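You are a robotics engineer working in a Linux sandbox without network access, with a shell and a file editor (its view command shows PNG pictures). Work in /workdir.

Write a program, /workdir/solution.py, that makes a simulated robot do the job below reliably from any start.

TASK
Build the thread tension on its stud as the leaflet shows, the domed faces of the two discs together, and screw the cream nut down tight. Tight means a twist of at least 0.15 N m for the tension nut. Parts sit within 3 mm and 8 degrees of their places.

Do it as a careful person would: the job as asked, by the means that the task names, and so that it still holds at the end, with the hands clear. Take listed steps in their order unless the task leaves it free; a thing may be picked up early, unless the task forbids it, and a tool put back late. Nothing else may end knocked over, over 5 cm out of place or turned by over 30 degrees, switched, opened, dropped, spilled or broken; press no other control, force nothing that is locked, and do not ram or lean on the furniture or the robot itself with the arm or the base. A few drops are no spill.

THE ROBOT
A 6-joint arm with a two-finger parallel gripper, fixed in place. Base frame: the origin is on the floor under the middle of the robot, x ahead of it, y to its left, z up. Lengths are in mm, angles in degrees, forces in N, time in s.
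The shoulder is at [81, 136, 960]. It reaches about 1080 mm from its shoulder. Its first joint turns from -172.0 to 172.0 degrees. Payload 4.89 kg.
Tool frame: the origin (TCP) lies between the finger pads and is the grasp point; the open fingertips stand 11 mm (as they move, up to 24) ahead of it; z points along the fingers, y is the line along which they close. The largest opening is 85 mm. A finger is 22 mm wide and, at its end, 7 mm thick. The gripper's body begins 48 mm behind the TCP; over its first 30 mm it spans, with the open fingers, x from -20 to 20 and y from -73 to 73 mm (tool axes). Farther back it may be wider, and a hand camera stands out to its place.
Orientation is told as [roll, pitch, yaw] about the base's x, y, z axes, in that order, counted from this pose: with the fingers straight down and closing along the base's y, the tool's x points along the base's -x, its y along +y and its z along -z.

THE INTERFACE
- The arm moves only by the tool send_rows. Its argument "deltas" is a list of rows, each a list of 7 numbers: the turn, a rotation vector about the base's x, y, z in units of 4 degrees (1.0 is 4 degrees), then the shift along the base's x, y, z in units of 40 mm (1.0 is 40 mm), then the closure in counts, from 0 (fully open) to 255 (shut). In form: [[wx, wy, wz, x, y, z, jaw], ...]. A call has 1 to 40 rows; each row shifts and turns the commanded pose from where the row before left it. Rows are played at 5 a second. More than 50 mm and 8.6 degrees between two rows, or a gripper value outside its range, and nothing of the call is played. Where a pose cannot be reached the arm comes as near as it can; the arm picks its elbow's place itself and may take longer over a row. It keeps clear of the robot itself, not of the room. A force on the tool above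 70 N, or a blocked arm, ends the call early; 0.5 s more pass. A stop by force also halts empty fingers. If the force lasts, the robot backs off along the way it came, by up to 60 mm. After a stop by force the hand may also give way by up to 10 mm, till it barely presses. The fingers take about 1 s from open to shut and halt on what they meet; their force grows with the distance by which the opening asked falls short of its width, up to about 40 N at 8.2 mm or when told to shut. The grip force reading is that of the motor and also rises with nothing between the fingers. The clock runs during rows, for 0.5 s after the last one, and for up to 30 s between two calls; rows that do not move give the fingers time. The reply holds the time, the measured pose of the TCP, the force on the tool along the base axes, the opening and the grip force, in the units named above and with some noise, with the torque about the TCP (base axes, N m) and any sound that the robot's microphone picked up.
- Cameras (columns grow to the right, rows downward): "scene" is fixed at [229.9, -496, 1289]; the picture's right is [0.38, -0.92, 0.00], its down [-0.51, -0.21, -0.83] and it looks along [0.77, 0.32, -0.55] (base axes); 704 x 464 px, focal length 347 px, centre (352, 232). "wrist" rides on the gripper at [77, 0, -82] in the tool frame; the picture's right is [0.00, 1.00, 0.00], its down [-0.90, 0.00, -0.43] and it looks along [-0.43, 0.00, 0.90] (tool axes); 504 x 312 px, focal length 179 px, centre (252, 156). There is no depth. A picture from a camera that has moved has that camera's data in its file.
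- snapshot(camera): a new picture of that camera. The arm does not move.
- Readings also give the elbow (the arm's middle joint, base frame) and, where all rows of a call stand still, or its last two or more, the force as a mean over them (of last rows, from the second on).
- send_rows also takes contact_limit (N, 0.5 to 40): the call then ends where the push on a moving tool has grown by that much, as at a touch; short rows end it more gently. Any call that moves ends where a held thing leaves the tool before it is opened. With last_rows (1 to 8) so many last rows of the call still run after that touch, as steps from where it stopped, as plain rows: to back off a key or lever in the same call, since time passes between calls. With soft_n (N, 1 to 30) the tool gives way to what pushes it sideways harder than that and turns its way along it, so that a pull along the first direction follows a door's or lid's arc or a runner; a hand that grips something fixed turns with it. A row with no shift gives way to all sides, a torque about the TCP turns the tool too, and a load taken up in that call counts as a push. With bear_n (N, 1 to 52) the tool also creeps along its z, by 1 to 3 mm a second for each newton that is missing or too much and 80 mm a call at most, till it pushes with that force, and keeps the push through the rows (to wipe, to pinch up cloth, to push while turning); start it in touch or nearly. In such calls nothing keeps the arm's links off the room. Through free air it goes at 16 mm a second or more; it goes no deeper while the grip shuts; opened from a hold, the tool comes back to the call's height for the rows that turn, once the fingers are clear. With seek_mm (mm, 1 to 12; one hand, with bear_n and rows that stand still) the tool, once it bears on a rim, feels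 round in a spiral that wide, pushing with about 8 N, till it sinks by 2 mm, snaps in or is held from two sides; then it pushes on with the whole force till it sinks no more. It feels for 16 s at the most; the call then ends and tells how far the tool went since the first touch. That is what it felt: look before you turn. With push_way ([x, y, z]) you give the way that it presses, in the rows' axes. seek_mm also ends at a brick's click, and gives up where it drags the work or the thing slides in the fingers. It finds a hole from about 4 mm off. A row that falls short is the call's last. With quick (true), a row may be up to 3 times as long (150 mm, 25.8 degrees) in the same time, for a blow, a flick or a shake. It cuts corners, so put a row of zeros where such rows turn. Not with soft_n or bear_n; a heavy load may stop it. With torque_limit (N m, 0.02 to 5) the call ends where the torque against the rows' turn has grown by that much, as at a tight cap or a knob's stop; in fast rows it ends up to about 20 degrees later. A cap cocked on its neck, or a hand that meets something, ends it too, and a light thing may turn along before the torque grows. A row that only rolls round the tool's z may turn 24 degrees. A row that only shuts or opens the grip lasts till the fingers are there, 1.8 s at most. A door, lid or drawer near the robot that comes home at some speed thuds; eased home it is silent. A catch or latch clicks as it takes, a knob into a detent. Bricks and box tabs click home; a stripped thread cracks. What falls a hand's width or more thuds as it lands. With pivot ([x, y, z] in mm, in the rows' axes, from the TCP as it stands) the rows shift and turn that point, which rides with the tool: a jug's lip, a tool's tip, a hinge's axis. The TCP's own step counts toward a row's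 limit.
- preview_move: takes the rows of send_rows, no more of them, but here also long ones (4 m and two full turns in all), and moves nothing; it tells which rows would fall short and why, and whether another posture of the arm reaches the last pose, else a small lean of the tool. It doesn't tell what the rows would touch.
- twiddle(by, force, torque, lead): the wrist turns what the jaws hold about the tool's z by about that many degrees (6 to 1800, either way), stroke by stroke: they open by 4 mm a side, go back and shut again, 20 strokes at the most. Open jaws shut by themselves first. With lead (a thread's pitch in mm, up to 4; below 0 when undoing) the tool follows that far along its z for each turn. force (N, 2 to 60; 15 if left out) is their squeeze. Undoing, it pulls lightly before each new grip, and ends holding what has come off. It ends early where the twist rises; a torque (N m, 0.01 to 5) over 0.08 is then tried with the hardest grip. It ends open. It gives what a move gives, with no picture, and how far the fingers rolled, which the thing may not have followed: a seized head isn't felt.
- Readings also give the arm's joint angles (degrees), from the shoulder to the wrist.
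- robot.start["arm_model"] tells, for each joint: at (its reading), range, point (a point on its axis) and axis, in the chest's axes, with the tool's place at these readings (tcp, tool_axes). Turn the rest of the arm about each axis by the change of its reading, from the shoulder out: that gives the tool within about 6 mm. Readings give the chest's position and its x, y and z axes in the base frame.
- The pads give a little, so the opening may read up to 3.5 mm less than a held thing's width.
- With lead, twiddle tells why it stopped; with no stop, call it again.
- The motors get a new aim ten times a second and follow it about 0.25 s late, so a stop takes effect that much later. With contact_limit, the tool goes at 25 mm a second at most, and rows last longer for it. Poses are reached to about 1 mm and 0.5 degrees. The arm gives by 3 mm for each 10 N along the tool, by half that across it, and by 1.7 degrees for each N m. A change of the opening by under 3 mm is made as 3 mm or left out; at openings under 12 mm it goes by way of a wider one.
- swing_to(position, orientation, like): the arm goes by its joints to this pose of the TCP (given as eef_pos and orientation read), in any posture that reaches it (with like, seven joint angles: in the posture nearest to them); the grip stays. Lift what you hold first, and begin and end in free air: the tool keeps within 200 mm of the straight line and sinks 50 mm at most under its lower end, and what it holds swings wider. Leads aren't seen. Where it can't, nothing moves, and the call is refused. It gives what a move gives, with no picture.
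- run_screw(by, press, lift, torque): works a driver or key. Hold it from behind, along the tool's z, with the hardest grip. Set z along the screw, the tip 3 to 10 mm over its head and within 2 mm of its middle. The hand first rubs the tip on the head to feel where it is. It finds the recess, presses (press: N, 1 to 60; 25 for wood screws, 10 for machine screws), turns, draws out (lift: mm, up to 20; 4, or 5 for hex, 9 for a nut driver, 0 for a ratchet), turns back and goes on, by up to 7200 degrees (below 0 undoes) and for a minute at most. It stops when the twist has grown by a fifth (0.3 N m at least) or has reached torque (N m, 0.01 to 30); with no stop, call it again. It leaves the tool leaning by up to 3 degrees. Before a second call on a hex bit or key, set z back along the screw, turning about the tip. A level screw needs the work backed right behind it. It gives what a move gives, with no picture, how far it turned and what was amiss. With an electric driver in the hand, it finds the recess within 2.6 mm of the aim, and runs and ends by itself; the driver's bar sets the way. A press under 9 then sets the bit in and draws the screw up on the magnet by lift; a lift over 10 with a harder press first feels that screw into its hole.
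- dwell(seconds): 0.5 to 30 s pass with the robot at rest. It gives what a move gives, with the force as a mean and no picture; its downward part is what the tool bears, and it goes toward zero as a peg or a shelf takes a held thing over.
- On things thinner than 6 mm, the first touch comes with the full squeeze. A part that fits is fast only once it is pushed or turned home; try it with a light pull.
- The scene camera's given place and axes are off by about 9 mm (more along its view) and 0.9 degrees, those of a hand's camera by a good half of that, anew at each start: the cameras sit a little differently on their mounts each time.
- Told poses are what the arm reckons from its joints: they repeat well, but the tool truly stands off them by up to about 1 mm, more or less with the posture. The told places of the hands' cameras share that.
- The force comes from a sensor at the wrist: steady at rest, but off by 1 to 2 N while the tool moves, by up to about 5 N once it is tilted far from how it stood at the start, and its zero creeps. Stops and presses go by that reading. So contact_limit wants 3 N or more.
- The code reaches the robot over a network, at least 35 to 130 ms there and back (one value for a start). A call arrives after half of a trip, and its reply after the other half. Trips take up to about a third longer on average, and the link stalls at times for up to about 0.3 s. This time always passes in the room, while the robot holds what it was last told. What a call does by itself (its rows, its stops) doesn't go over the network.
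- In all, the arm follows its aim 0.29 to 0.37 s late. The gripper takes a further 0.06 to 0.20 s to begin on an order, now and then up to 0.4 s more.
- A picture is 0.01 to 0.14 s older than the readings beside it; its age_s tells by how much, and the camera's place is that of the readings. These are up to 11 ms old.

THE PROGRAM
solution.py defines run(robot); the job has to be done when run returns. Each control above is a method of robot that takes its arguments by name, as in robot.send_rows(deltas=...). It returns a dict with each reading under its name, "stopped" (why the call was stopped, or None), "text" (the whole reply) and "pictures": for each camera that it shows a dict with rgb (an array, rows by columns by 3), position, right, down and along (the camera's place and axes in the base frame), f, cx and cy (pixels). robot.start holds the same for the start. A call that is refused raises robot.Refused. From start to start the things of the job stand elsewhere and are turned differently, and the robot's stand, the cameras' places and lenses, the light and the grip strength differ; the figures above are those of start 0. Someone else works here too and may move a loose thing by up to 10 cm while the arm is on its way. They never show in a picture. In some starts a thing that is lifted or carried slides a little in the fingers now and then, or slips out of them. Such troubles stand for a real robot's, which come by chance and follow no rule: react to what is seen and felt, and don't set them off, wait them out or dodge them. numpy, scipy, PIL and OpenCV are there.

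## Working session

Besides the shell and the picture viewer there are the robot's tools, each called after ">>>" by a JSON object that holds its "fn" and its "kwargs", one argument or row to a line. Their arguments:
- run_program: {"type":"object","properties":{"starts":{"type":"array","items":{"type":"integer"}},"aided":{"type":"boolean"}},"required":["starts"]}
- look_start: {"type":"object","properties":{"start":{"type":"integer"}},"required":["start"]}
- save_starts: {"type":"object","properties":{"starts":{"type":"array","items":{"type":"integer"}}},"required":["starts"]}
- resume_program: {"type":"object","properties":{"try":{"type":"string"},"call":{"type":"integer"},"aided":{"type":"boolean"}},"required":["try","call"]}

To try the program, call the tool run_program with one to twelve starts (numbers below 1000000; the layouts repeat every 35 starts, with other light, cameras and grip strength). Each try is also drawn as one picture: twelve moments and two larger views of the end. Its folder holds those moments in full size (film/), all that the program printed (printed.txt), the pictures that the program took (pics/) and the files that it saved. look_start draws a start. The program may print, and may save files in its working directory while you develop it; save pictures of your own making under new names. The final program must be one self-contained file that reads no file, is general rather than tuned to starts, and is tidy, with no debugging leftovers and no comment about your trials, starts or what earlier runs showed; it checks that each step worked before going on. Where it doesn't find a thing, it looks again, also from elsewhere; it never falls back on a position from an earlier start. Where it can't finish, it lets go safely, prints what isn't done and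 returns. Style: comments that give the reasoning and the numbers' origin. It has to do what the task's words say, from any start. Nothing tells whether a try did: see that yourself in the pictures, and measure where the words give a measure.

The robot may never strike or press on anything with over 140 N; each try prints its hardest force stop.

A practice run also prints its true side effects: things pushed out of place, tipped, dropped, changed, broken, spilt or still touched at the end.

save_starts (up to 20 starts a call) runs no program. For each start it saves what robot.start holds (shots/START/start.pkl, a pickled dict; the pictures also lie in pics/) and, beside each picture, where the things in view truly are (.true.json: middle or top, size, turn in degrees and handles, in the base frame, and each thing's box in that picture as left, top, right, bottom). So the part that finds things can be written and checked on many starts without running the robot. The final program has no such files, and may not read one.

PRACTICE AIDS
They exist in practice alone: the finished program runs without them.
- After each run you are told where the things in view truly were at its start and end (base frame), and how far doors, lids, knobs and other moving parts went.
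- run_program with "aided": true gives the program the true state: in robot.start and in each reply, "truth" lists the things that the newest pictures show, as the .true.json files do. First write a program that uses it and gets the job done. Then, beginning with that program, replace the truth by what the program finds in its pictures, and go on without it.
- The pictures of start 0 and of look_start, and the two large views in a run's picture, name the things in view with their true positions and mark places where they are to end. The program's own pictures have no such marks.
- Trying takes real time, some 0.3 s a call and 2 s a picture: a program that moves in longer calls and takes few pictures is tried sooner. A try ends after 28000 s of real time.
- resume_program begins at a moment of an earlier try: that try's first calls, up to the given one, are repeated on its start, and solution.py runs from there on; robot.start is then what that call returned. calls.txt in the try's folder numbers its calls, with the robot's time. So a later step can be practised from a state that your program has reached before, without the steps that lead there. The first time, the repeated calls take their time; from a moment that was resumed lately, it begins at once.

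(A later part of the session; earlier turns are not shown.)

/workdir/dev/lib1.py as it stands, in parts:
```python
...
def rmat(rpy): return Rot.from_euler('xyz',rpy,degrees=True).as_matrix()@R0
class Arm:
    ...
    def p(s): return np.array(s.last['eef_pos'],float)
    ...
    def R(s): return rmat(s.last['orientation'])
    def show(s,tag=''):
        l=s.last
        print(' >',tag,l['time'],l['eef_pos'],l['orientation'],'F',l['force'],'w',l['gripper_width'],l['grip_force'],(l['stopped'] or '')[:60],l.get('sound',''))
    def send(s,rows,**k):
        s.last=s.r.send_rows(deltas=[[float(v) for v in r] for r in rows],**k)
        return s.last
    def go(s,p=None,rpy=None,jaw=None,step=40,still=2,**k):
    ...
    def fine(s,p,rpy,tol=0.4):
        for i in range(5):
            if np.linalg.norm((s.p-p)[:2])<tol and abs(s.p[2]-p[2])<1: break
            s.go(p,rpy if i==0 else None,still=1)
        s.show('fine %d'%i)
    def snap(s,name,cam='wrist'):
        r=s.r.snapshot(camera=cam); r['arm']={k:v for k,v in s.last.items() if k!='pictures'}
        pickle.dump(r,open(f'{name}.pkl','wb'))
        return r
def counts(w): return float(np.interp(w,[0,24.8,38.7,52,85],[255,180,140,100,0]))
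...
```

View /workdir/dev/m1.png

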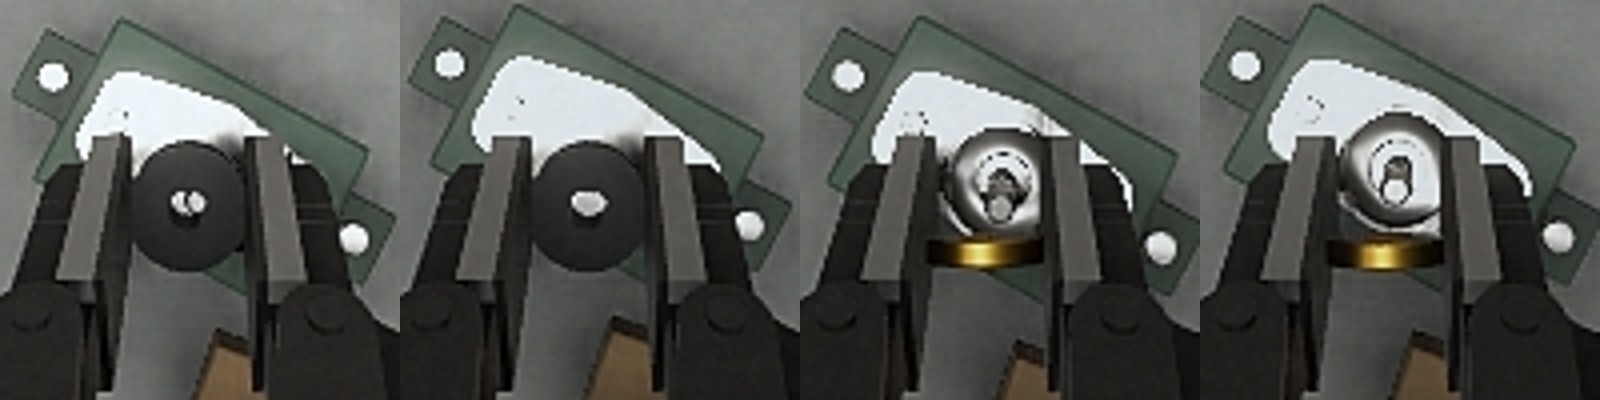

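```bash
cd /workdir; cat >> dev/lib1.py <<'E'
S=np.array([719.6,-488.1,825.7])
def peg(c,yaw,u,v):
    y=np.radians(yaw); return np.array([c[0]+u*np.cos(y)-v*np.sin(y),c[1]+u*np.sin(y)+v*np.cos(y)])
A=((627.25,-394.25),-171.6); B=((878.25,-447.25),172.8)
parts=[('check spring barrel',peg(*A,28,-30),22,12,772),('felt washer',peg(*B,-28,30),28,4,766),('tension disc',peg(*A,28,30),28,4,766),('tension disc',peg(*B,-28,-30),28,4,766),
  ('release washer',peg(*A,-28,-30),21,4,766),('cone spring',peg(*B,28,-30),20,16,767),('stop washer',peg(*A,-28,30),18,4,766),('tension nut',peg(*B,28,30),25,12,771)]
def pick(a,i,ori,G,jaw=255):
    name,xy,dia,h,zg=parts[i]; R=rmat(ori)
    P=np.r_[xy,zg]-R@G
    a.go([a.p[0],a.p[1],max(880,a.p[2])],jaw=counts(dia+14),still=0)
    a.go([P[0],P[1],880],ori,still=0)
    a.go(P+[0,0,25],ori,still=0)
    a.go(P,ori,step=10,contact_limit=5); a.fine(P,ori)
    a.go(jaw=jaw,still=5); a.show('grip'); g=R.T@(np.r_[xy,zg]-a.p)
    a.go(P+[0,0,15],step=3,contact_limit=15); a.show('lift')
    a.go([P[0],P[1],880],ori,still=0)
    return g
def tr(a,name,tag='x'):
    r=a.snap(tag); return [(t['centre'],t['yaw'],t['tilt']) for t in r['truth'] if t['name']==name and abs(t['centre'][0]-720)<40]
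E
cat dev/lib1.py > solution.py; cat >> solution.py <<'E'
def run(robot):
    a=Arm(robot)
    a.go([650,-350,1000],[0,0,60])
    ori=[0,30,116.4]; R=rmat(ori); G=np.array([-2,0,18.])
    ex=R[:,0]*[1,1,0]; ex/=np.linalg.norm(ex)
    for i,off in ((4,2.0),(2,-2.0)):
        g=pick(a,i,ori,G); name=parts[i][0]
        T=S+[0,0,2]-R@g+ex*off
        a.go([T[0],T[1],880],ori,still=0)
        a.go(T+[0,0,3],ori); a.fine(T+[0,0,2],ori); print(tr(a,name))
        f0=np.array(robot.dwell(seconds=1)['force'])
        for k in range(12):
            a.send([[0,0,0,0,0,-.5/40,255]]+[[0]*6+[255]]*4)
            f=np.array(a.last['mean force'])-f0
            print(round(-2+.5*(k+1),1),(a.p-T).round(1),f.round(1),a.last['gripper_width'],a.last['grip_force'],tr(a,name,f'q{i}_{k}') if k%2 else '')
            if f[2]>9: break
        a.go(T+[0,0,3]); print(tr(a,name))
        a.go(T+[0,0,1]); 
        a.send([[0]*6+[255]]*10,bear_n=3,seek_mm=3,push_way=[0,0,-1]); print(a.last['text']); print(tr(a,name,f'q{i}_s'))
        a.go(jaw=counts(45),still=3); a.go(T+[0,0,30]); print(tr(a,name,f'q{i}_e'))
E
```

```text
(no output)
```

>>> {"fn": "run_program", "kwargs": {
  "starts": [0],
  "aided": true
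}}

```text
start 0: the program ran to its end; ended at 114 s after 83 calls; force stops 0; side effects: none; picture: runs/010_start0/film.png
truly, at the start (base frame, mm): check spring barrel middle [595.0, -369.0, 770.0], turned -172.0 degrees; felt washer middle [902.0, -480.0, 766.0], turned 173.0 degrees; tension disc middle [604.0, -428.0, 766.0], turned -172.0 degrees; tension disc middle [910.0, -421.0, 766.0], turned 173.0 degrees; release washer middle [651.0, -360.0, 766.0], turned -172.0 degrees; cone spring middle [854.0, -414.0, 772.0], turned 173.0 degrees; stop washer middle [659.0, -420.0, 766.0], turned -172.0 degrees; tension nut middle [847.0, -474.0, 770.0], turned 173.0 degrees
truly, at the end (base frame, mm): check spring barrel middle [595.0, -369.0, 770.0], turned -172.0 degrees; felt washer middle [902.0, -480.0, 766.0], turned 173.0 degrees; tension disc middle [720.0, -488.0, 777.0], turned -170.0 degrees; tension disc middle [910.0, -421.0, 766.0], turned 173.0 degrees; cone spring middle [854.0, -414.0, 772.0], turned 173.0 degrees; stop washer middle [659.0, -420.0, 766.0], turned -172.0 degrees; tension nut middle [847.0, -474.0, 770.0], turned 173.0 degrees; peg board middle [627.0, -394.0, 754.0], turned -172.0 degrees; leaflet middle [751.0, -680.0, 873.0], turned 177.0 degrees; peg board middle [878.0, -447.0, 754.0], turned 173.0 degrees; thumb nut middle [1051.0, -448.0, 770.0], turned 180.0 degrees; yellow plug middle [395.0, -557.0, 748.0], turned 180.0 degrees; ram middle [1077.0, -538.0, 794.0], turned -180.0 degrees; return spring middle [1107.0, -448.0, 789.0], turned 180.0 degrees; yellow lead middle [340.0, -424.0, 743.0]; edge fence middle [1100.0, -623.0, 753.0], turned 180.0 degrees
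8]
moment: [-0.08, -0.17, 0.11]
gripper_width: 20.0
grip_force: 39.8
joint angles: [-42.7, 47.5, 0.0, 83.4, 159.3, 100.2, -161.7]
elbow: [295.0, -208.0, 1247.0]
joints allow a turn about the tool's z of: [330.0, -10.0]
the tool went since the first touch: [0.0, 0.2, -15.3]
chest position: [-0.1, 0.0, 960.0]
chest axes: [[1.0, 0.0, 0.0], [0.0, 1.0, 0.0], [0.0, 0.0, 1.0]]
stopped in row 10: it sank and bears again, or is held from two sides; the commanded pose is now the measured one
[([720.0, -489.0, 812.0], -171.0, 0)]
[([720.0, -488.0, 773.0], -166.0, 0)]
 > fine 4 67.8 [601.2, -421.9, 782.5] [0.5, 30.0, 116.6] F [-1.7, -0.1, -0.4] w 41.9 0.0  
 > grip 70.2 [601.1, -422.0, 782.6] [0.5, 30.0, 116.3] F [-1.6, -0.1, -0.5] w 26.4 39.5  
 > lift 72.5 [600.7, -420.9, 797.2] [0.5, 30.0, 116.3] F [-1.4, 0.2, -0.8] w 26.4 39.8  
 > fine 0 76.7 [715.5, -480.3, 847.0] [0.0, 30.0, 116.5] F [-1.6, 0.2, -0.3] w 26.4 40.1  
[([718.0, -485.0, 832.0], -171.0, 0)]
-1.5 [-0.4 -0.   2.8] [0. 0. 0.] 26.4 40.2 
-1.0 [-0.3  0.1  1.8] [-0.  -0.1  0. ] 26.4 40.0 [([718.0, -485.0, 831.0], -171.0, 0)]
-0.5 [-0.3  0.1  1.8] [-0.1 -0.1  0.1] 26.4 40.0 
0.0 [-0.3  0.1  0.6] [-0.1 -0.2  0.1] 26.4 39.9 [([718.0, -485.0, 830.0], -171.0, 0)]
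0.5 [-0.3  0.1  0.7] [-0.1 -0.2  0.1] 26.4 40.4 
1.0 [-0.3 -0.  -0.4] [ 0.  -0.2  0.3] 26.4 40.3 [([718.0, -485.0, 829.0], -171.0, 0)]
1.5 [-0.3 -0.  -0.4] [ 0.  -0.2  0.3] 26.4 39.8 
2.0 [-0.3 -0.  -1.1] [ 0.2 -0.2  1.2] 26.4 40.2 [([718.0, -485.0, 828.0], -171.0, 0)]
2.5 [-0.3  0.1 -1.1] [ 0.2 -0.3  1.6] 26.4 39.6 
3.0 [-0.4  0.1 -1.2] [ 0.2 -0.3  3. ] 26.4 39.7 [([718.0, -485.0, 828.0], -171.0, 0)]
3.5 [-0.4  0.1 -1.2] [ 0.1 -0.3  3. ] 26.4 39.7 
4.0 [-0.4  0.1 -1.2] [-0.  -0.1  4.7] 26.4 39.4 [([718.0, -485.0, 828.0], -171.0, 0)]
[([719.0, -486.0, 830.0], -171.0, 0)]
time: 110.0
eef_pos: [716.5, -482.4, 827.3]
orientation: [-0.1, 30.3, 116.4]
force: [-1.0, -0.1, 1.0]
mean force: [-1.28, 0.1, 1.7]
moment: [-0.06, -0.13, 0.11]
gripper_width: 26.4
grip_force: 39.8
joint angles: [-42.7, 47.5, 0.0, 83.8, 159.9, 100.3, -161.8]
elbow: [295.0, -207.1, 1247.1]
joints allow a turn about the tool's z of: [330.0, -10.0]
the tool went since the first touch: [0.2, -2.8, -16.1]
chest position: [-0.1, 0.0, 960.0]
chest axes: [[1.0, 0.0, 0.0], [0.0, 1.0, 0.0], [0.0, 0.0, 1.0]]
stopped in row 10: it sank and bears again, or is held from two sides; the commanded pose is now the measured one
[([719.0, -488.0, 812.0], -171.0, 1)]
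[([720.0, -488.0, 777.0], -170.0, 0)]
```

```bash
cd /workdir; head -24 runs/010_start0/printed.txt
```

```text
 > fine 3 13.8 [647.6, -354.0, 783.5] [-0.4, 29.9, 115.8] F [-1.6, 0.0, -0.1] w 34.7 0.0  
 > grip 16.2 [647.6, -354.0, 783.5] [-0.4, 29.9, 115.8] F [-1.6, -0.1, -0.2] w 20.0 40.0  
 > lift 18.3 [646.8, -354.1, 797.1] [-0.4, 29.9, 115.8] F [-1.4, -0.1, -0.2] w 20.0 39.6  
 > fine 0 22.4 [717.3, -483.2, 848.0] [-0.1, 30.1, 116.4] F [-1.1, 0.1, 0.0] w 20.0 39.7  
[([720.0, -488.0, 832.0], -171.0, 0)]
-1.5 [-0.2  0.2  2.8] [-0. -0.  0.] 20.0 40.1 
-1.0 [-0.2  0.4  1.7] [-0.2 -0.1  0.2] 20.0 39.5 [([720.0, -488.0, 831.0], -171.0, 0)]
-0.5 [-0.2  0.4  1.7] [-0.2 -0.1  0.1] 20.0 39.9 
0.0 [-0.   0.4  0.8] [-0.3  0.1  0.2] 20.0 39.5 [([720.0, -488.0, 830.0], -171.0, 0)]
0.5 [-0.   0.4  0.8] [-0.3  0.   0.2] 20.0 39.8 
1.0 [-0.   0.3 -0.1] [-0.2 -0.   0.2] 20.0 39.7 [([720.0, -488.0, 829.0], -171.0, 0)]
1.5 [-0.   0.3 -0.1] [-0.2  0.   0.2] 20.0 39.8 
2.0 [-0.3  0.2 -1.3] [-0.2 -0.1  0.2] 20.0 40.3 [([720.0, -488.0, 828.0], -171.0, 0)]
2.5 [-0.3  0.2 -1.3] [-0.2 -0.1  0.2] 20.0 40.2 
3.0 [ 0.1  0.1 -2.2] [-0.4  0.   0.2] 20.0 39.8 [([720.0, -488.0, 827.0], -171.0, 0)]
3.5 [ 0.1  0.1 -2.2] [-0.4  0.1  0.2] 20.0 39.3 
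4.0 [-0.   0.2 -3.1] [-0.6  0.   0.1] 20.0 39.6 [([720.0, -488.0, 826.0], -171.0, 0)]
[([720.0, -488.0, 832.0], -171.0, 0)]
time: 52.5
eef_pos: [717.8, -483.3, 828.2]
orientation: [-0.1, 30.0, 116.4]
force: [-1.4, 0.1, 0.5]
mean force: [-1.54, 0.28, 0.68]
moment: [-0.08, -0.17, 0.11]
```

```bash
cd /workdir; cat dev/lib1.py > solution.py; cat >> solution.py <<'E'
def run(robot):
    a=Arm(robot)
    a.go([650,-350,1000],[0,0,60])
    G=np.array([-2,0,18.])
    top=771
    for i in range(8):
        name,xy,dia,h,zg=parts[i]
        ori=[0,30,116.4 if i in (0,2,4,6) else 100.8]; R=rmat(ori)
        ex=R[:,0]*[1,1,0]; ex/=np.linalg.norm(ex); ey=R[:,1]
        g=pick(a,i,ori,G)+[0,0,-2]
        T=S+[0,0,zg-764]-R@g
        a.go([T[0],T[1],880],ori,still=0); print(name)
        offs=[(1.5,0),(-1.5,0),(0,1.5),(2.5,1),(0,0)] if i<7 else [(1.5,0)]
        for j,(ox,oy) in enumerate(offs):
            Q=T+ex*ox+ey*oy
            a.go(Q+[0,0,5],ori,still=0); a.go(Q+[0,0,1.5],ori); t0=a.last['time']; p0=a.p
            a.send([[0]*6+[255]]*10,bear_n=3,seek_mm=3,push_way=[0,0,-1])
            print('  ',ox,oy,'from',(p0-T).round(1),'to',(a.p-T).round(1),'t',round(a.last['time']-t0,1),a.last['force'],a.last['gripper_width'],a.last['stopped'],tr(a,name,f'q{i}_{j}'))
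            if i<6 and -18<(a.p-T)[2]<-12:
                t0=a.last['time']
                a.send([[0]*6+[255]]*10,bear_n=3,seek_mm=2,push_way=[0,0,-1])
                print('      again',(a.p-T).round(1),'t',round(a.last['time']-t0,1),a.last['force'],a.last['gripper_width'],a.last['stopped'],tr(a,name,f'q{i}_{j}b'))
            if j<len(offs)-1: a.go(np.r_[a.p[:2],T[2]+5],step=4,still=0)
        a.go(jaw=counts(dia+14),still=3); a.go([a.p[0],a.p[1],870],step=20); print(tr(a,name,f'q{i}_e'))
E
```

```text
(no output)
```

>>> {"fn": "run_program", "kwargs": {
  "starts": [0],
  "aided": true
}}

```text
start 0: the program ran to its end; ended at 723 s after 322 calls; force stops 0; side effects: none; picture: runs/011_start0/film.png
truly, at the start (base frame, mm): check spring barrel middle [595.0, -369.0, 770.0], turned -172.0 degrees; felt washer middle [902.0, -480.0, 766.0], turned 173.0 degrees; tension disc middle [604.0, -428.0, 766.0], turned -172.0 degrees; tension disc middle [910.0, -421.0, 766.0], turned 173.0 degrees; release washer middle [651.0, -360.0, 766.0], turned -172.0 degrees; cone spring middle [854.0, -414.0, 772.0], turned 173.0 degrees; stop washer middle [659.0, -420.0, 766.0], turned -172.0 degrees; tension nut middle [847.0, -474.0, 770.0], turned 173.0 degrees
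truly, at the end (base frame, mm): check spring barrel middle [720.0, -488.0, 777.0], turned -171.0 degrees; tension disc middle [720.0, -488.0, 789.0], turned -173.0 degrees; tension disc middle [720.0, -488.0, 793.0], turned 173.0 degrees; release washer middle [720.0, -488.0, 797.0], turned -171.0 degrees; cone spring middle [720.0, -488.0, 807.0], turned 174.0 degrees; tension nut middle [720.0, -488.0, 831.0], turned 177.0 degrees; peg board middle [628.0, -394.0, 754.0], turned -172.0 degrees; leaflet middle [751.0, -680.0, 873.0], turned 177.0 degrees; peg board middle [878.0, -447.0, 754.0], turned 173.0 degrees; thumb nut middle [1051.0, -448.0, 770.0], turned 180.0 degrees; yellow plug middle [395.0, -557.0, 748.0], turned 180.0 degrees; ram middle [1077.0, -538.0, 794.0], turned -180.0 degrees; return spring middle [1107.0, -448.0, 789.0], turned 180.0 degrees; yellow lead middle [340.0, -424.0, 743.0]; edge fence middle [1100.0, -623.0, 753.0], turned 180.0 degrees; pin rack middle [1135.0, -538.0, 758.0], turned -180.0 degrees
0 from [ 0.  -0.1  1.6] to [  0.1   0.5 -14. ] t 5.3 [-1.5, 0.8, 0.1] 18.4 stopped in row 10: it sank and bears again, or is held from two sides; the commanded pose is now the measured one [([720.0, -489.0, 818.0], 173.0, 1)]
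      again [  0.5   1.2 -21.5] t 4.6 [-1.2, 0.7, 0.5] 18.4 stopped in row 10: it sank and bears again, or is held from two sides; the commanded pose is now the measured one [([720.0, -488.0, 811.0], 173.0, 1)]
[([720.0, -488.0, 807.0], 173.0, 0)]
 > fine 0 625.1 [656.3, -413.2, 782.5] [0.0, 29.9, 116.4] F [-1.7, 0.6, 0.0] w 33.6 0.0  
 > grip 627.6 [656.4, -413.1, 782.5] [0.0, 29.9, 115.9] F [-1.7, 0.5, -0.3] w 17.3 39.8  
 > lift 629.9 [656.3, -413.3, 797.4] [0.0, 29.9, 115.9] F [-1.8, 0.4, -0.5] w 17.3 40.2  
stop washer
   1.5 0 from [ 0.6 -1.   2.1] to [-0.6  0.6 -8.9] t 5.8 [-2.2, 0.2, 0.9] 17.3 stopped in row 10: it sank and bears again, or is held from two sides; the commanded pose is now the measured one [([720.0, -488.0, 817.0], -171.0, 0)]
   -1.5 0 from [-0.5  0.8  2.2] to [-0.6 -0.  -8.6] t 8.0 [-2.2, 1.2, 0.6] 17.3 stopped in row 10: it sank and bears again, or is held from two sides; the commanded pose is now the measured one [([720.0, -489.0, 817.0], -171.0, 0)]
   0 1.5 from [-2.4 -0.3  1.9] to [-1.4  0.7 -8.7] t 5.3 [-1.8, 0.2, 1.0] 17.3 stopped in row 10: it sank and bears again, or is held from two sides; the commanded pose is now the measured one [([719.0, -488.0, 817.0], -171.0, 1)]
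   2.5 1 from [ 0.3 -2.6  2.3] to [-0.7  0.4 -8.8] t 6.2 [-1.7, 0.5, 0.8] 17.3 stopped in row 10: it sank and bears again, or is held from two sides; the commanded pose is now the measured one [([720.0, -489.0, 817.0], -171.0, 1)]
   0 0 from [ 0.3 -0.1  1.8] to [-0.2  0.5 -8.7] t 4.3 [-2.2, 0.0, 0.2] 17.3 stopped in row 10: it sank and bears again, or is held from two sides; the commanded pose is now the measured one [([720.0, -489.0, 817.0], -171.0, 0)]
[([720.0, -489.0, 817.0], -171.0, 0)]
 > fine 4 694.7 [846.2, -466.4, 787.5] [0.0, 30.0, 100.8] F [-1.9, 0.4, -0.5] w 39.2 0.1  
 > grip 697.0 [846.2, -466.4, 787.5] [0.0, 30.0, 100.8] F [-2.1, 0.6, -0.5] w 24.3 39.7  
 > lift 699.3 [845.2, -466.5, 802.3] [0.0, 30.0, 100.8] F [-1.6, 0.6, -0.9] w 24.3 39.6  
tension nut
   1.5 0 from [ 0.6 -1.5  1.3] to [-0.5 -1.1 -1.9] t 15.8 [-2.7, 0.4, -0.1] 24.0 stopped in row 10: it sank and bears again, or is held from two sides; the commanded pose is now the measured one [([720.0, -488.0, 831.0], 177.0, 0)]
[([720.0, -488.0, 831.0], 177.0, 0)]
```

```bash
cd /workdir; sed 's/stopped in row 10: it sank and bears again, or is held from two sides; the commanded pose is now the measured one/SANK/' runs/011_start0/printed.txt | grep -v -e 'fine' -e lift
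```

```text
 > grip 12.9 [592.1, -361.8, 788.4] [0.1, 30.1, 116.6] F [-1.4, 0.1, 0.2] w 20.8 39.8  
check spring barrel
   1.5 0 from [ 1.2 -1.7  1.9] to [  0.4   0.2 -14. ] t 7.1 [-1.1, -0.2, 0.3] 20.8 SANK [([721.0, -488.0, 816.0], -171.0, 1)]
      again [  0.    0.4 -51.6] t 8.7 [-1.3, 0.0, 0.6] 20.8 SANK [([720.0, -488.0, 779.0], -171.0, 1)]
   -1.5 0 from [-1.3  0.9  1.6] to [ -0.4   0.7 -51.4] t 11.2 [-1.4, 0.4, 0.8] 20.8 SANK [([720.0, -488.0, 779.0], -171.0, 1)]
   0 1.5 from [-1.4 -1.   1.9] to [ -1.1   0.2 -14.1] t 5.4 [-1.3, -0.1, 0.4] 20.8 SANK [([719.0, -488.0, 816.0], -171.0, 1)]
      again [ -0.5   0.9 -51.4] t 9.3 [-1.0, -0.3, 0.6] 20.8 SANK [([720.0, -488.0, 779.0], -171.0, 1)]
   2.5 1 from [-0.1 -2.3  2. ] to [  0.1   0.1 -14.3] t 6.9 [-1.2, -0.1, 0.6] 20.8 SANK [([721.0, -488.0, 816.0], -171.0, 0)]
      again [ -0.3   0.6 -51.4] t 8.9 [-1.2, -0.2, 0.8] 20.8 SANK [([720.0, -488.0, 779.0], -171.0, 0)]
   0 0 from [-0.5 -0.6  2. ] to [ -0.6   0.2 -14.2] t 4.6 [-1.5, 0.1, 1.0] 20.8 SANK [([720.0, -489.0, 816.0], -171.0, 1)]
      again [ -0.6   0.3 -51.3] t 9.1 [-1.0, -0.1, 0.7] 20.8 SANK [([720.0, -488.0, 779.0], -171.0, 1)]
[([720.0, -488.0, 777.0], -171.0, 0)]
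 > grip 127.9 [900.8, -473.3, 783.6] [0.2, 29.7, 101.1] F [-1.1, 0.8, -0.4] w 26.4 39.6  
felt washer
   1.5 0 from [ 0.3 -1.4  2. ] to [ -0.6   0.8 -14.1] t 7.0 [-1.3, 0.8, 0.0] 26.4 SANK [([719.0, -488.0, 812.0], 173.0, 0)]
      again [ -0.1   0.9 -41.2] t 7.3 [-1.3, 0.6, -0.2] 26.4 SANK [([720.0, -488.0, 785.0], 173.0, 0)]
   -1.5 0 from [-0.3  1.   1.9] to [ -0.2   0.7 -41.1] t 13.5 [-1.4, 0.8, -0.3] 26.4 SANK [([720.0, -488.0, 785.0], 173.0, 0)]
   0 1.5 from [-2.1  0.1  2. ] to [ -0.7   0.7 -14.2] t 7.1 [-1.9, 0.7, 0.5] 26.4 SANK [([719.0, -488.0, 812.0], 174.0, 1)]
      again [ -0.6   1.  -40.9] t 7.8 [-1.3, 0.8, 0.5] 26.4 SANK [([720.0, -488.0, 785.0], 174.0, 1)]
   2.5 1 from [-0.3 -2.2  2.1] to [ -0.    0.4 -14.1] t 7.6 [-1.6, 1.2, 0.1] 26.4 SANK [([720.0, -489.0, 812.0], 173.0, 1)]
      again [  0.3   1.  -41. ] t 7.4 [-1.7, 0.6, -0.2] 26.4 SANK [([720.0, -488.0, 785.0], 173.0, 0)]
   0 0 from [ 0.4 -0.2  1.5] to [  0.1   0.5 -14.1] t 5.2 [-1.4, 0.9, -0.1] 26.4 SANK [([720.0, -489.0, 812.0], 173.0, 0)]
      again [  0.1   1.1 -41.2] t 9.5 [-1.6, 1.0, 0.2] 26.4 SANK [([720.0, -488.0, 785.0], 173.0, 0)]
[([720.0, -488.0, 785.0], 173.0, 0)]
 > grip 241.3 [600.7, -421.4, 783.1] [0.0, 29.9, 116.4] F [-1.6, 0.1, -0.3] w 26.4 39.9  
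tension disc
   1.5 0 from [-0.2 -1.5  2. ] to [  0.4   0.5 -14.2] t 6.8 [-1.4, -0.1, 0.5] 26.4 SANK [([721.0, -488.0, 812.0], -172.0, 0)]
      again [ -0.3   1.2 -33.3] t 5.8 [-1.4, 0.7, 0.9] 26.4 SANK [([720.0, -488.0, 793.0], -172.0, 0)]
   -1.5 0 from [-0.4  1.5  1.6] to [ -0.4   1.2 -14. ] t 5.9 [-1.1, 0.2, 0.6] 26.4 SANK [([720.0, -487.0, 812.0], -172.0, 1)]
      again [ -0.2   0.8 -33.5] t 6.5 [-1.8, 0.7, 1.4] 26.4 SANK [([720.0, -488.0, 792.0], -172.0, 1)]
   0 1.5 from [-1.2 -1.2  2.2] to [ -0.3   0.7 -33.8] t 9.5 [-1.6, 0.8, 0.6] 26.4 SANK [([720.0, -488.0, 792.0], -172.0, 1)]
   2.5 1 from [-0.4 -3.1  1.9] to [ -0.7   0.5 -14.1] t 9.4 [-1.6, 0.3, 0.6] 26.4 SANK [([719.0, -488.0, 812.0], -172.0, 0)]
      again [ -0.2   1.  -33.5] t 6.7 [-1.9, 0.7, 0.3] 26.4 SANK [([720.0, -488.0, 793.0], -172.0, 0)]
   0 0 from [0.2 0.1 1.1] to [ -0.6   0.9 -33.6] t 8.3 [-1.7, 1.3, 0.4] 26.4 SANK [([720.0, -488.0, 793.0], -172.0, 0)]
[([720.0, -488.0, 789.0], -171.0, 0)]
 > grip 339.6 [908.1, -413.8, 782.9] [0.1, 29.9, 101.2] F [-1.4, 0.4, 0.3] w 26.4 40.2  
tension disc
   1.5 0 from [ 0.6 -1.4  2. ] to [  0.4  -0.  -14.2] t 5.1 [-1.3, 1.0, 0.0] 26.4 SANK [([720.0, -488.0, 789.0], -171.0, 0), ([720.0, -489.0, 812.0], 172.0, 179)]
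      again [  0.2   0.8 -31.3] t 5.5 [-1.6, 1.2, -0.1] 26.4 SANK [([720.0, -488.0, 789.0], -172.0, 0), ([720.0, -488.0, 795.0], 172.0, 179)]
   -1.5 0 from [0.5 2.2 1.4] to [  0.1   1.4 -31.5] t 13.6 [-1.4, 0.8, 0.2] 26.4 SANK [([720.0, -488.0, 789.0], -172.0, 0), ([720.0, -488.0, 795.0], 173.0, 180)]
   0 1.5 from [-2.   0.3  1.7] to [ -0.4   0.5 -14.2] t 6.5 [-1.4, 1.0, 0.1] 26.4 SANK [([720.0, -488.0, 789.0], -172.0, 0), ([719.0, -488.0, 812.0], 173.0, 180)]
      again [ -0.1   0.8 -31.3] t 5.5 [-1.6, 1.5, 0.4] 26.4 SANK [([720.0, -488.0, 789.0], -172.0, 0), ([720.0, -488.0, 795.0], 173.0, 180)]
   2.5 1 from [-1.1 -2.6  1.6] to [ -0.2  -0.  -14.2] t 7.5 [-1.2, 1.1, 0.3] 26.4 SANK [([720.0, -488.0, 789.0], -172.0, 0), ([720.0, -489.0, 812.0], 173.0, 180)]
      again [  0.1   1.2 -31.2] t 7.1 [-1.4, 1.3, 0.0] 26.4 SANK [([720.0, -488.0, 789.0], -172.0, 0), ([720.0, -488.0, 795.0], 173.0, 180)]
   0 0 from [ 0.3 -0.   1.6] to [ -0.5   0.7 -14.3] t 5.5 [-1.8, 1.2, 0.4] 26.4 SANK [([720.0, -488.0, 789.0], -172.0, 0), ([719.0, -488.0, 812.0], 173.0, 180)]
      again [ -0.1   0.8 -31.4] t 5.9 [-1.3, 1.3, 0.3] 26.4 SANK [([720.0, -488.0, 789.0], -172.0, 0), ([720.0, -488.0, 795.0], 173.0, 180)]
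[([720.0, -488.0, 789.0], -172.0, 0), ([720.0, -488.0, 793.0], 173.0, 180)]
 > grip 447.5 [647.6, -353.5, 782.4] [-0.2, 30.0, 116.3] F [-1.7, 0.4, -0.3] w 20.0 39.6  
release washer
   1.5 0 from [ 1.  -1.2  1.9] to [ -0.4  -0.2 -14.1] t 5.4 [-1.7, 0.4, 0.5] 20.0 SANK [([720.0, -489.0, 812.0], -171.0, 1)]
      again [ -0.8   0.1 -21.7] t 4.0 [-1.4, 0.4, 1.0] 20.0 SANK [([720.0, -488.0, 805.0], -171.0, 1)]
   -1.5 0 from [-1.2  1.3  1.6] to [ -0.8   0.5 -21.2] t 7.0 [-1.2, 0.0, 1.0] 20.0 SANK [([720.0, -488.0, 805.0], -172.0, 0)]
   0 1.5 from [-0.9 -1.3  1.9] to [ -1.   -0.1 -14.2] t 7.1 [-1.9, 0.3, 0.5] 20.0 SANK [([720.0, -488.0, 812.0], -170.0, 1)]
      again [ -1.    0.5 -21.5] t 4.1 [-1.5, 0.2, 1.0] 20.0 SANK [([720.0, -488.0, 805.0], -170.0, 0)]
   2.5 1 from [-0.2 -3.4  1.9] to [ -0.3  -0.5 -14.2] t 7.0 [-1.2, 0.2, 0.7] 20.0 SANK [([720.0, -489.0, 812.0], -171.0, 2)]
      again [ -0.4   0.  -21.5] t 4.4 [-1.5, -0.2, 0.8] 20.0 SANK [([720.0, -488.0, 805.0], -171.0, 2)]
   0 0 from [-0.6  0.2  1.5] to [ -0.1   0.3 -21.4] t 7.3 [-1.6, 0.1, 0.5] 20.0 SANK [([720.0, -488.0, 805.0], -171.0, 1)]
[([720.0, -488.0, 797.0], -171.0, 0)]
 > grip 536.0 [852.2, -407.2, 784.4] [0.0, 30.3, 100.9] F [-1.7, 0.8, -0.3] w 18.4 40.5  
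cone spring
   1.5 0 from [ 1.3 -1.9  1.9] to [  0.4   0.4 -13.9] t 6.7 [-1.8, 1.1, 0.5] 18.4 SANK [([720.0, -489.0, 818.0], 173.0, 1)]
      again [  0.5   1.5 -21.5] t 4.2 [-1.2, 0.7, 0.6] 18.4 SANK [([720.0, -488.0, 811.0], 173.0, 1)]
   -1.5 0 from [-0.8  1.   2. ] to [  0.    0.9 -14.2] t 5.1 [-1.6, 0.9, 0.6] 18.4 SANK [([719.0, -488.0, 818.0], 173.0, 1)]
      again [  0.6   1.1 -21.3] t 5.0 [-1.8, 1.2, 0.5] 18.4 SANK [([720.0, -488.0, 811.0], 173.0, 1)]
   0 1.5 from [-1.2  0.1  2. ] to [ -0.1   0.6 -13.8] t 5.9 [-1.8, 0.5, 0.0] 18.4 SANK [([720.0, -488.0, 818.0], 173.0, 1)]
      again [  0.6   1.1 -21.3] t 4.2 [-2.0, 0.9, 0.6] 18.4 SANK [([720.0, -488.0, 811.0], 173.0, 1)]
   2.5 1 from [-1.3 -2.8  2.1] to [  0.3   0.9 -14.3] t 9.9 [-2.0, 0.8, 0.2] 18.4 SANK [([720.0, -489.0, 818.0], 173.0, 1)]
      again [  0.6   1.  -21.3] t 4.5 [-1.9, 1.3, 0.5] 18.4 SANK [([720.0, -488.0, 811.0], 173.0, 1)]
   0 0 from [ 0.  -0.1  1.6] to [  0.1   0.5 -14. ] t 5.3 [-1.5, 0.8, 0.1] 18.4 SANK [([720.0, -489.0, 818.0], 173.0, 1)]
      again [  0.5   1.2 -21.5] t 4.6 [-1.2, 0.7, 0.5] 18.4 SANK [([720.0, -488.0, 811.0], 173.0, 1)]
[([720.0, -488.0, 807.0], 173.0, 0)]
 > grip 627.6 [656.4, -413.1, 782.5] [0.0, 29.9, 115.9] F [-1.7, 0.5, -0.3] w 17.3 39.8  
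stop washer
   1.5 0 from [ 0.6 -1.   2.1] to [-0.6  0.6 -8.9] t 5.8 [-2.2, 0.2, 0.9] 17.3 SANK [([720.0, -488.0, 817.0], -171.0, 0)]
   -1.5 0 from [-0.5  0.8  2.2] to [-0.6 -0.  -8.6] t 8.0 [-2.2, 1.2, 0.6] 17.3 SANK [([720.0, -489.0, 817.0], -171.0, 0)]
   0 1.5 from [-2.4 -0.3  1.9] to [-1.4  0.7 -8.7] t 5.3 [-1.8, 0.2, 1.0] 17.3 SANK [([719.0, -488.0, 817.0], -171.0, 1)]
   2.5 1 from [ 0.3 -2.6  2.3] to [-0.7  0.4 -8.8] t 6.2 [-1.7, 0.5, 0.8] 17.3 SANK [([720.0, -489.0, 817.0], -171.0, 1)]
   0 0 from [ 0.3 -0.1  1.8] to [-0.2  0.5 -8.7] t 4.3 [-2.2, 0.0, 0.2] 17.3 SANK [([720.0, -489.0, 817.0], -171.0, 0)]
[([720.0, -489.0, 817.0], -171.0, 0)]
 > grip 697.0 [846.2, -466.4, 787.5] [0.0, 30.0, 100.8] F [-2.1, 0.6, -0.5] w 24.3 39.7  
tension nut
   1.5 0 from [ 0.6 -1.5  1.3] to [-0.5 -1.1 -1.9] t 15.8 [-2.7, 0.4, -0.1] 24.0 SANK [([720.0, -488.0, 831.0], 177.0, 0)]
[([720.0, -488.0, 831.0], 177.0, 0)]
```

```bash
cd /workdir; cat dev/lib1.py > solution.py; cat >> solution.py <<'E'
def run(robot):
    a=Arm(robot)
    T=[t for t in robot.start['truth']]
    def one(n): 
        c=[t['centre'] for t in T if t['name']==n]
        return np.array(c[0][:2]) if c else None
    pts=np.array([t['centre'][:2] for t in T if any(k in t['name'] for k in ('washer','tension','barrel','cone'))])
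    c=(pts.max(0)+pts.min(0))/2
    az=np.degrees(np.arctan2(c[1],c[0]-60)); u=np.array([np.cos(np.radians(az)),np.sin(np.radians(az))])
    a.go([a.p[0],a.p[1],1100],still=0)
    a0=np.degrees(np.arctan2(a.p[1],a.p[0]-60)); r0=np.hypot(a.p[0]-60,a.p[1])
    for k in np.linspace(0,1,4)[1:]:
        b=np.radians(a0+(az-a0)*k); r=r0+(520-r0)*k
        a.go([60+r*np.cos(b),r*np.sin(b),1100],[0,-15*k,az*k],still=0)
    a.go(still=2); r=a.snap('v0'); T+=r['truth']
    a.go(np.r_[c-u*40,1000],[0,0,az],still=3); r=a.snap('v1'); T+=r['truth']
    bs=[]
    for t in T:
        if t['name']=='peg board' and t['size'][0]==112 and not any(np.linalg.norm(np.array(t['centre'][:2])-b)<20 for b in bs): bs.append(np.array(t['centre'][:2]))
    L=[t for t in T if t['name']=='leaflet']; L=min(L,key=lambda t:np.linalg.norm(np.array(t['centre'][:2])-c))
    print(bs,L)
    w=np.radians(L['yaw']+90); w=np.array([np.cos(w),np.sin(w)]); wy=np.degrees(np.arctan2(w[1],w[0]))
    c=(bs[0]+bs[1])/2
    a.go(np.r_[c+w*20,930],[0,0,wy],still=3); a.snap('v2'); a.show()
    s=np.array(L['centre'][:2])-w*210
    a.go(np.r_[s,880],[0,0,az+30],still=3); a.snap('v3'); a.show()
    a.go(np.r_[s,880],[0,30,az+150],still=3,jaw=counts(40)); a.snap('v4'); a.show()
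    a.go(jaw=255,still=5); a.show()
E
```

```text
(no output)
```

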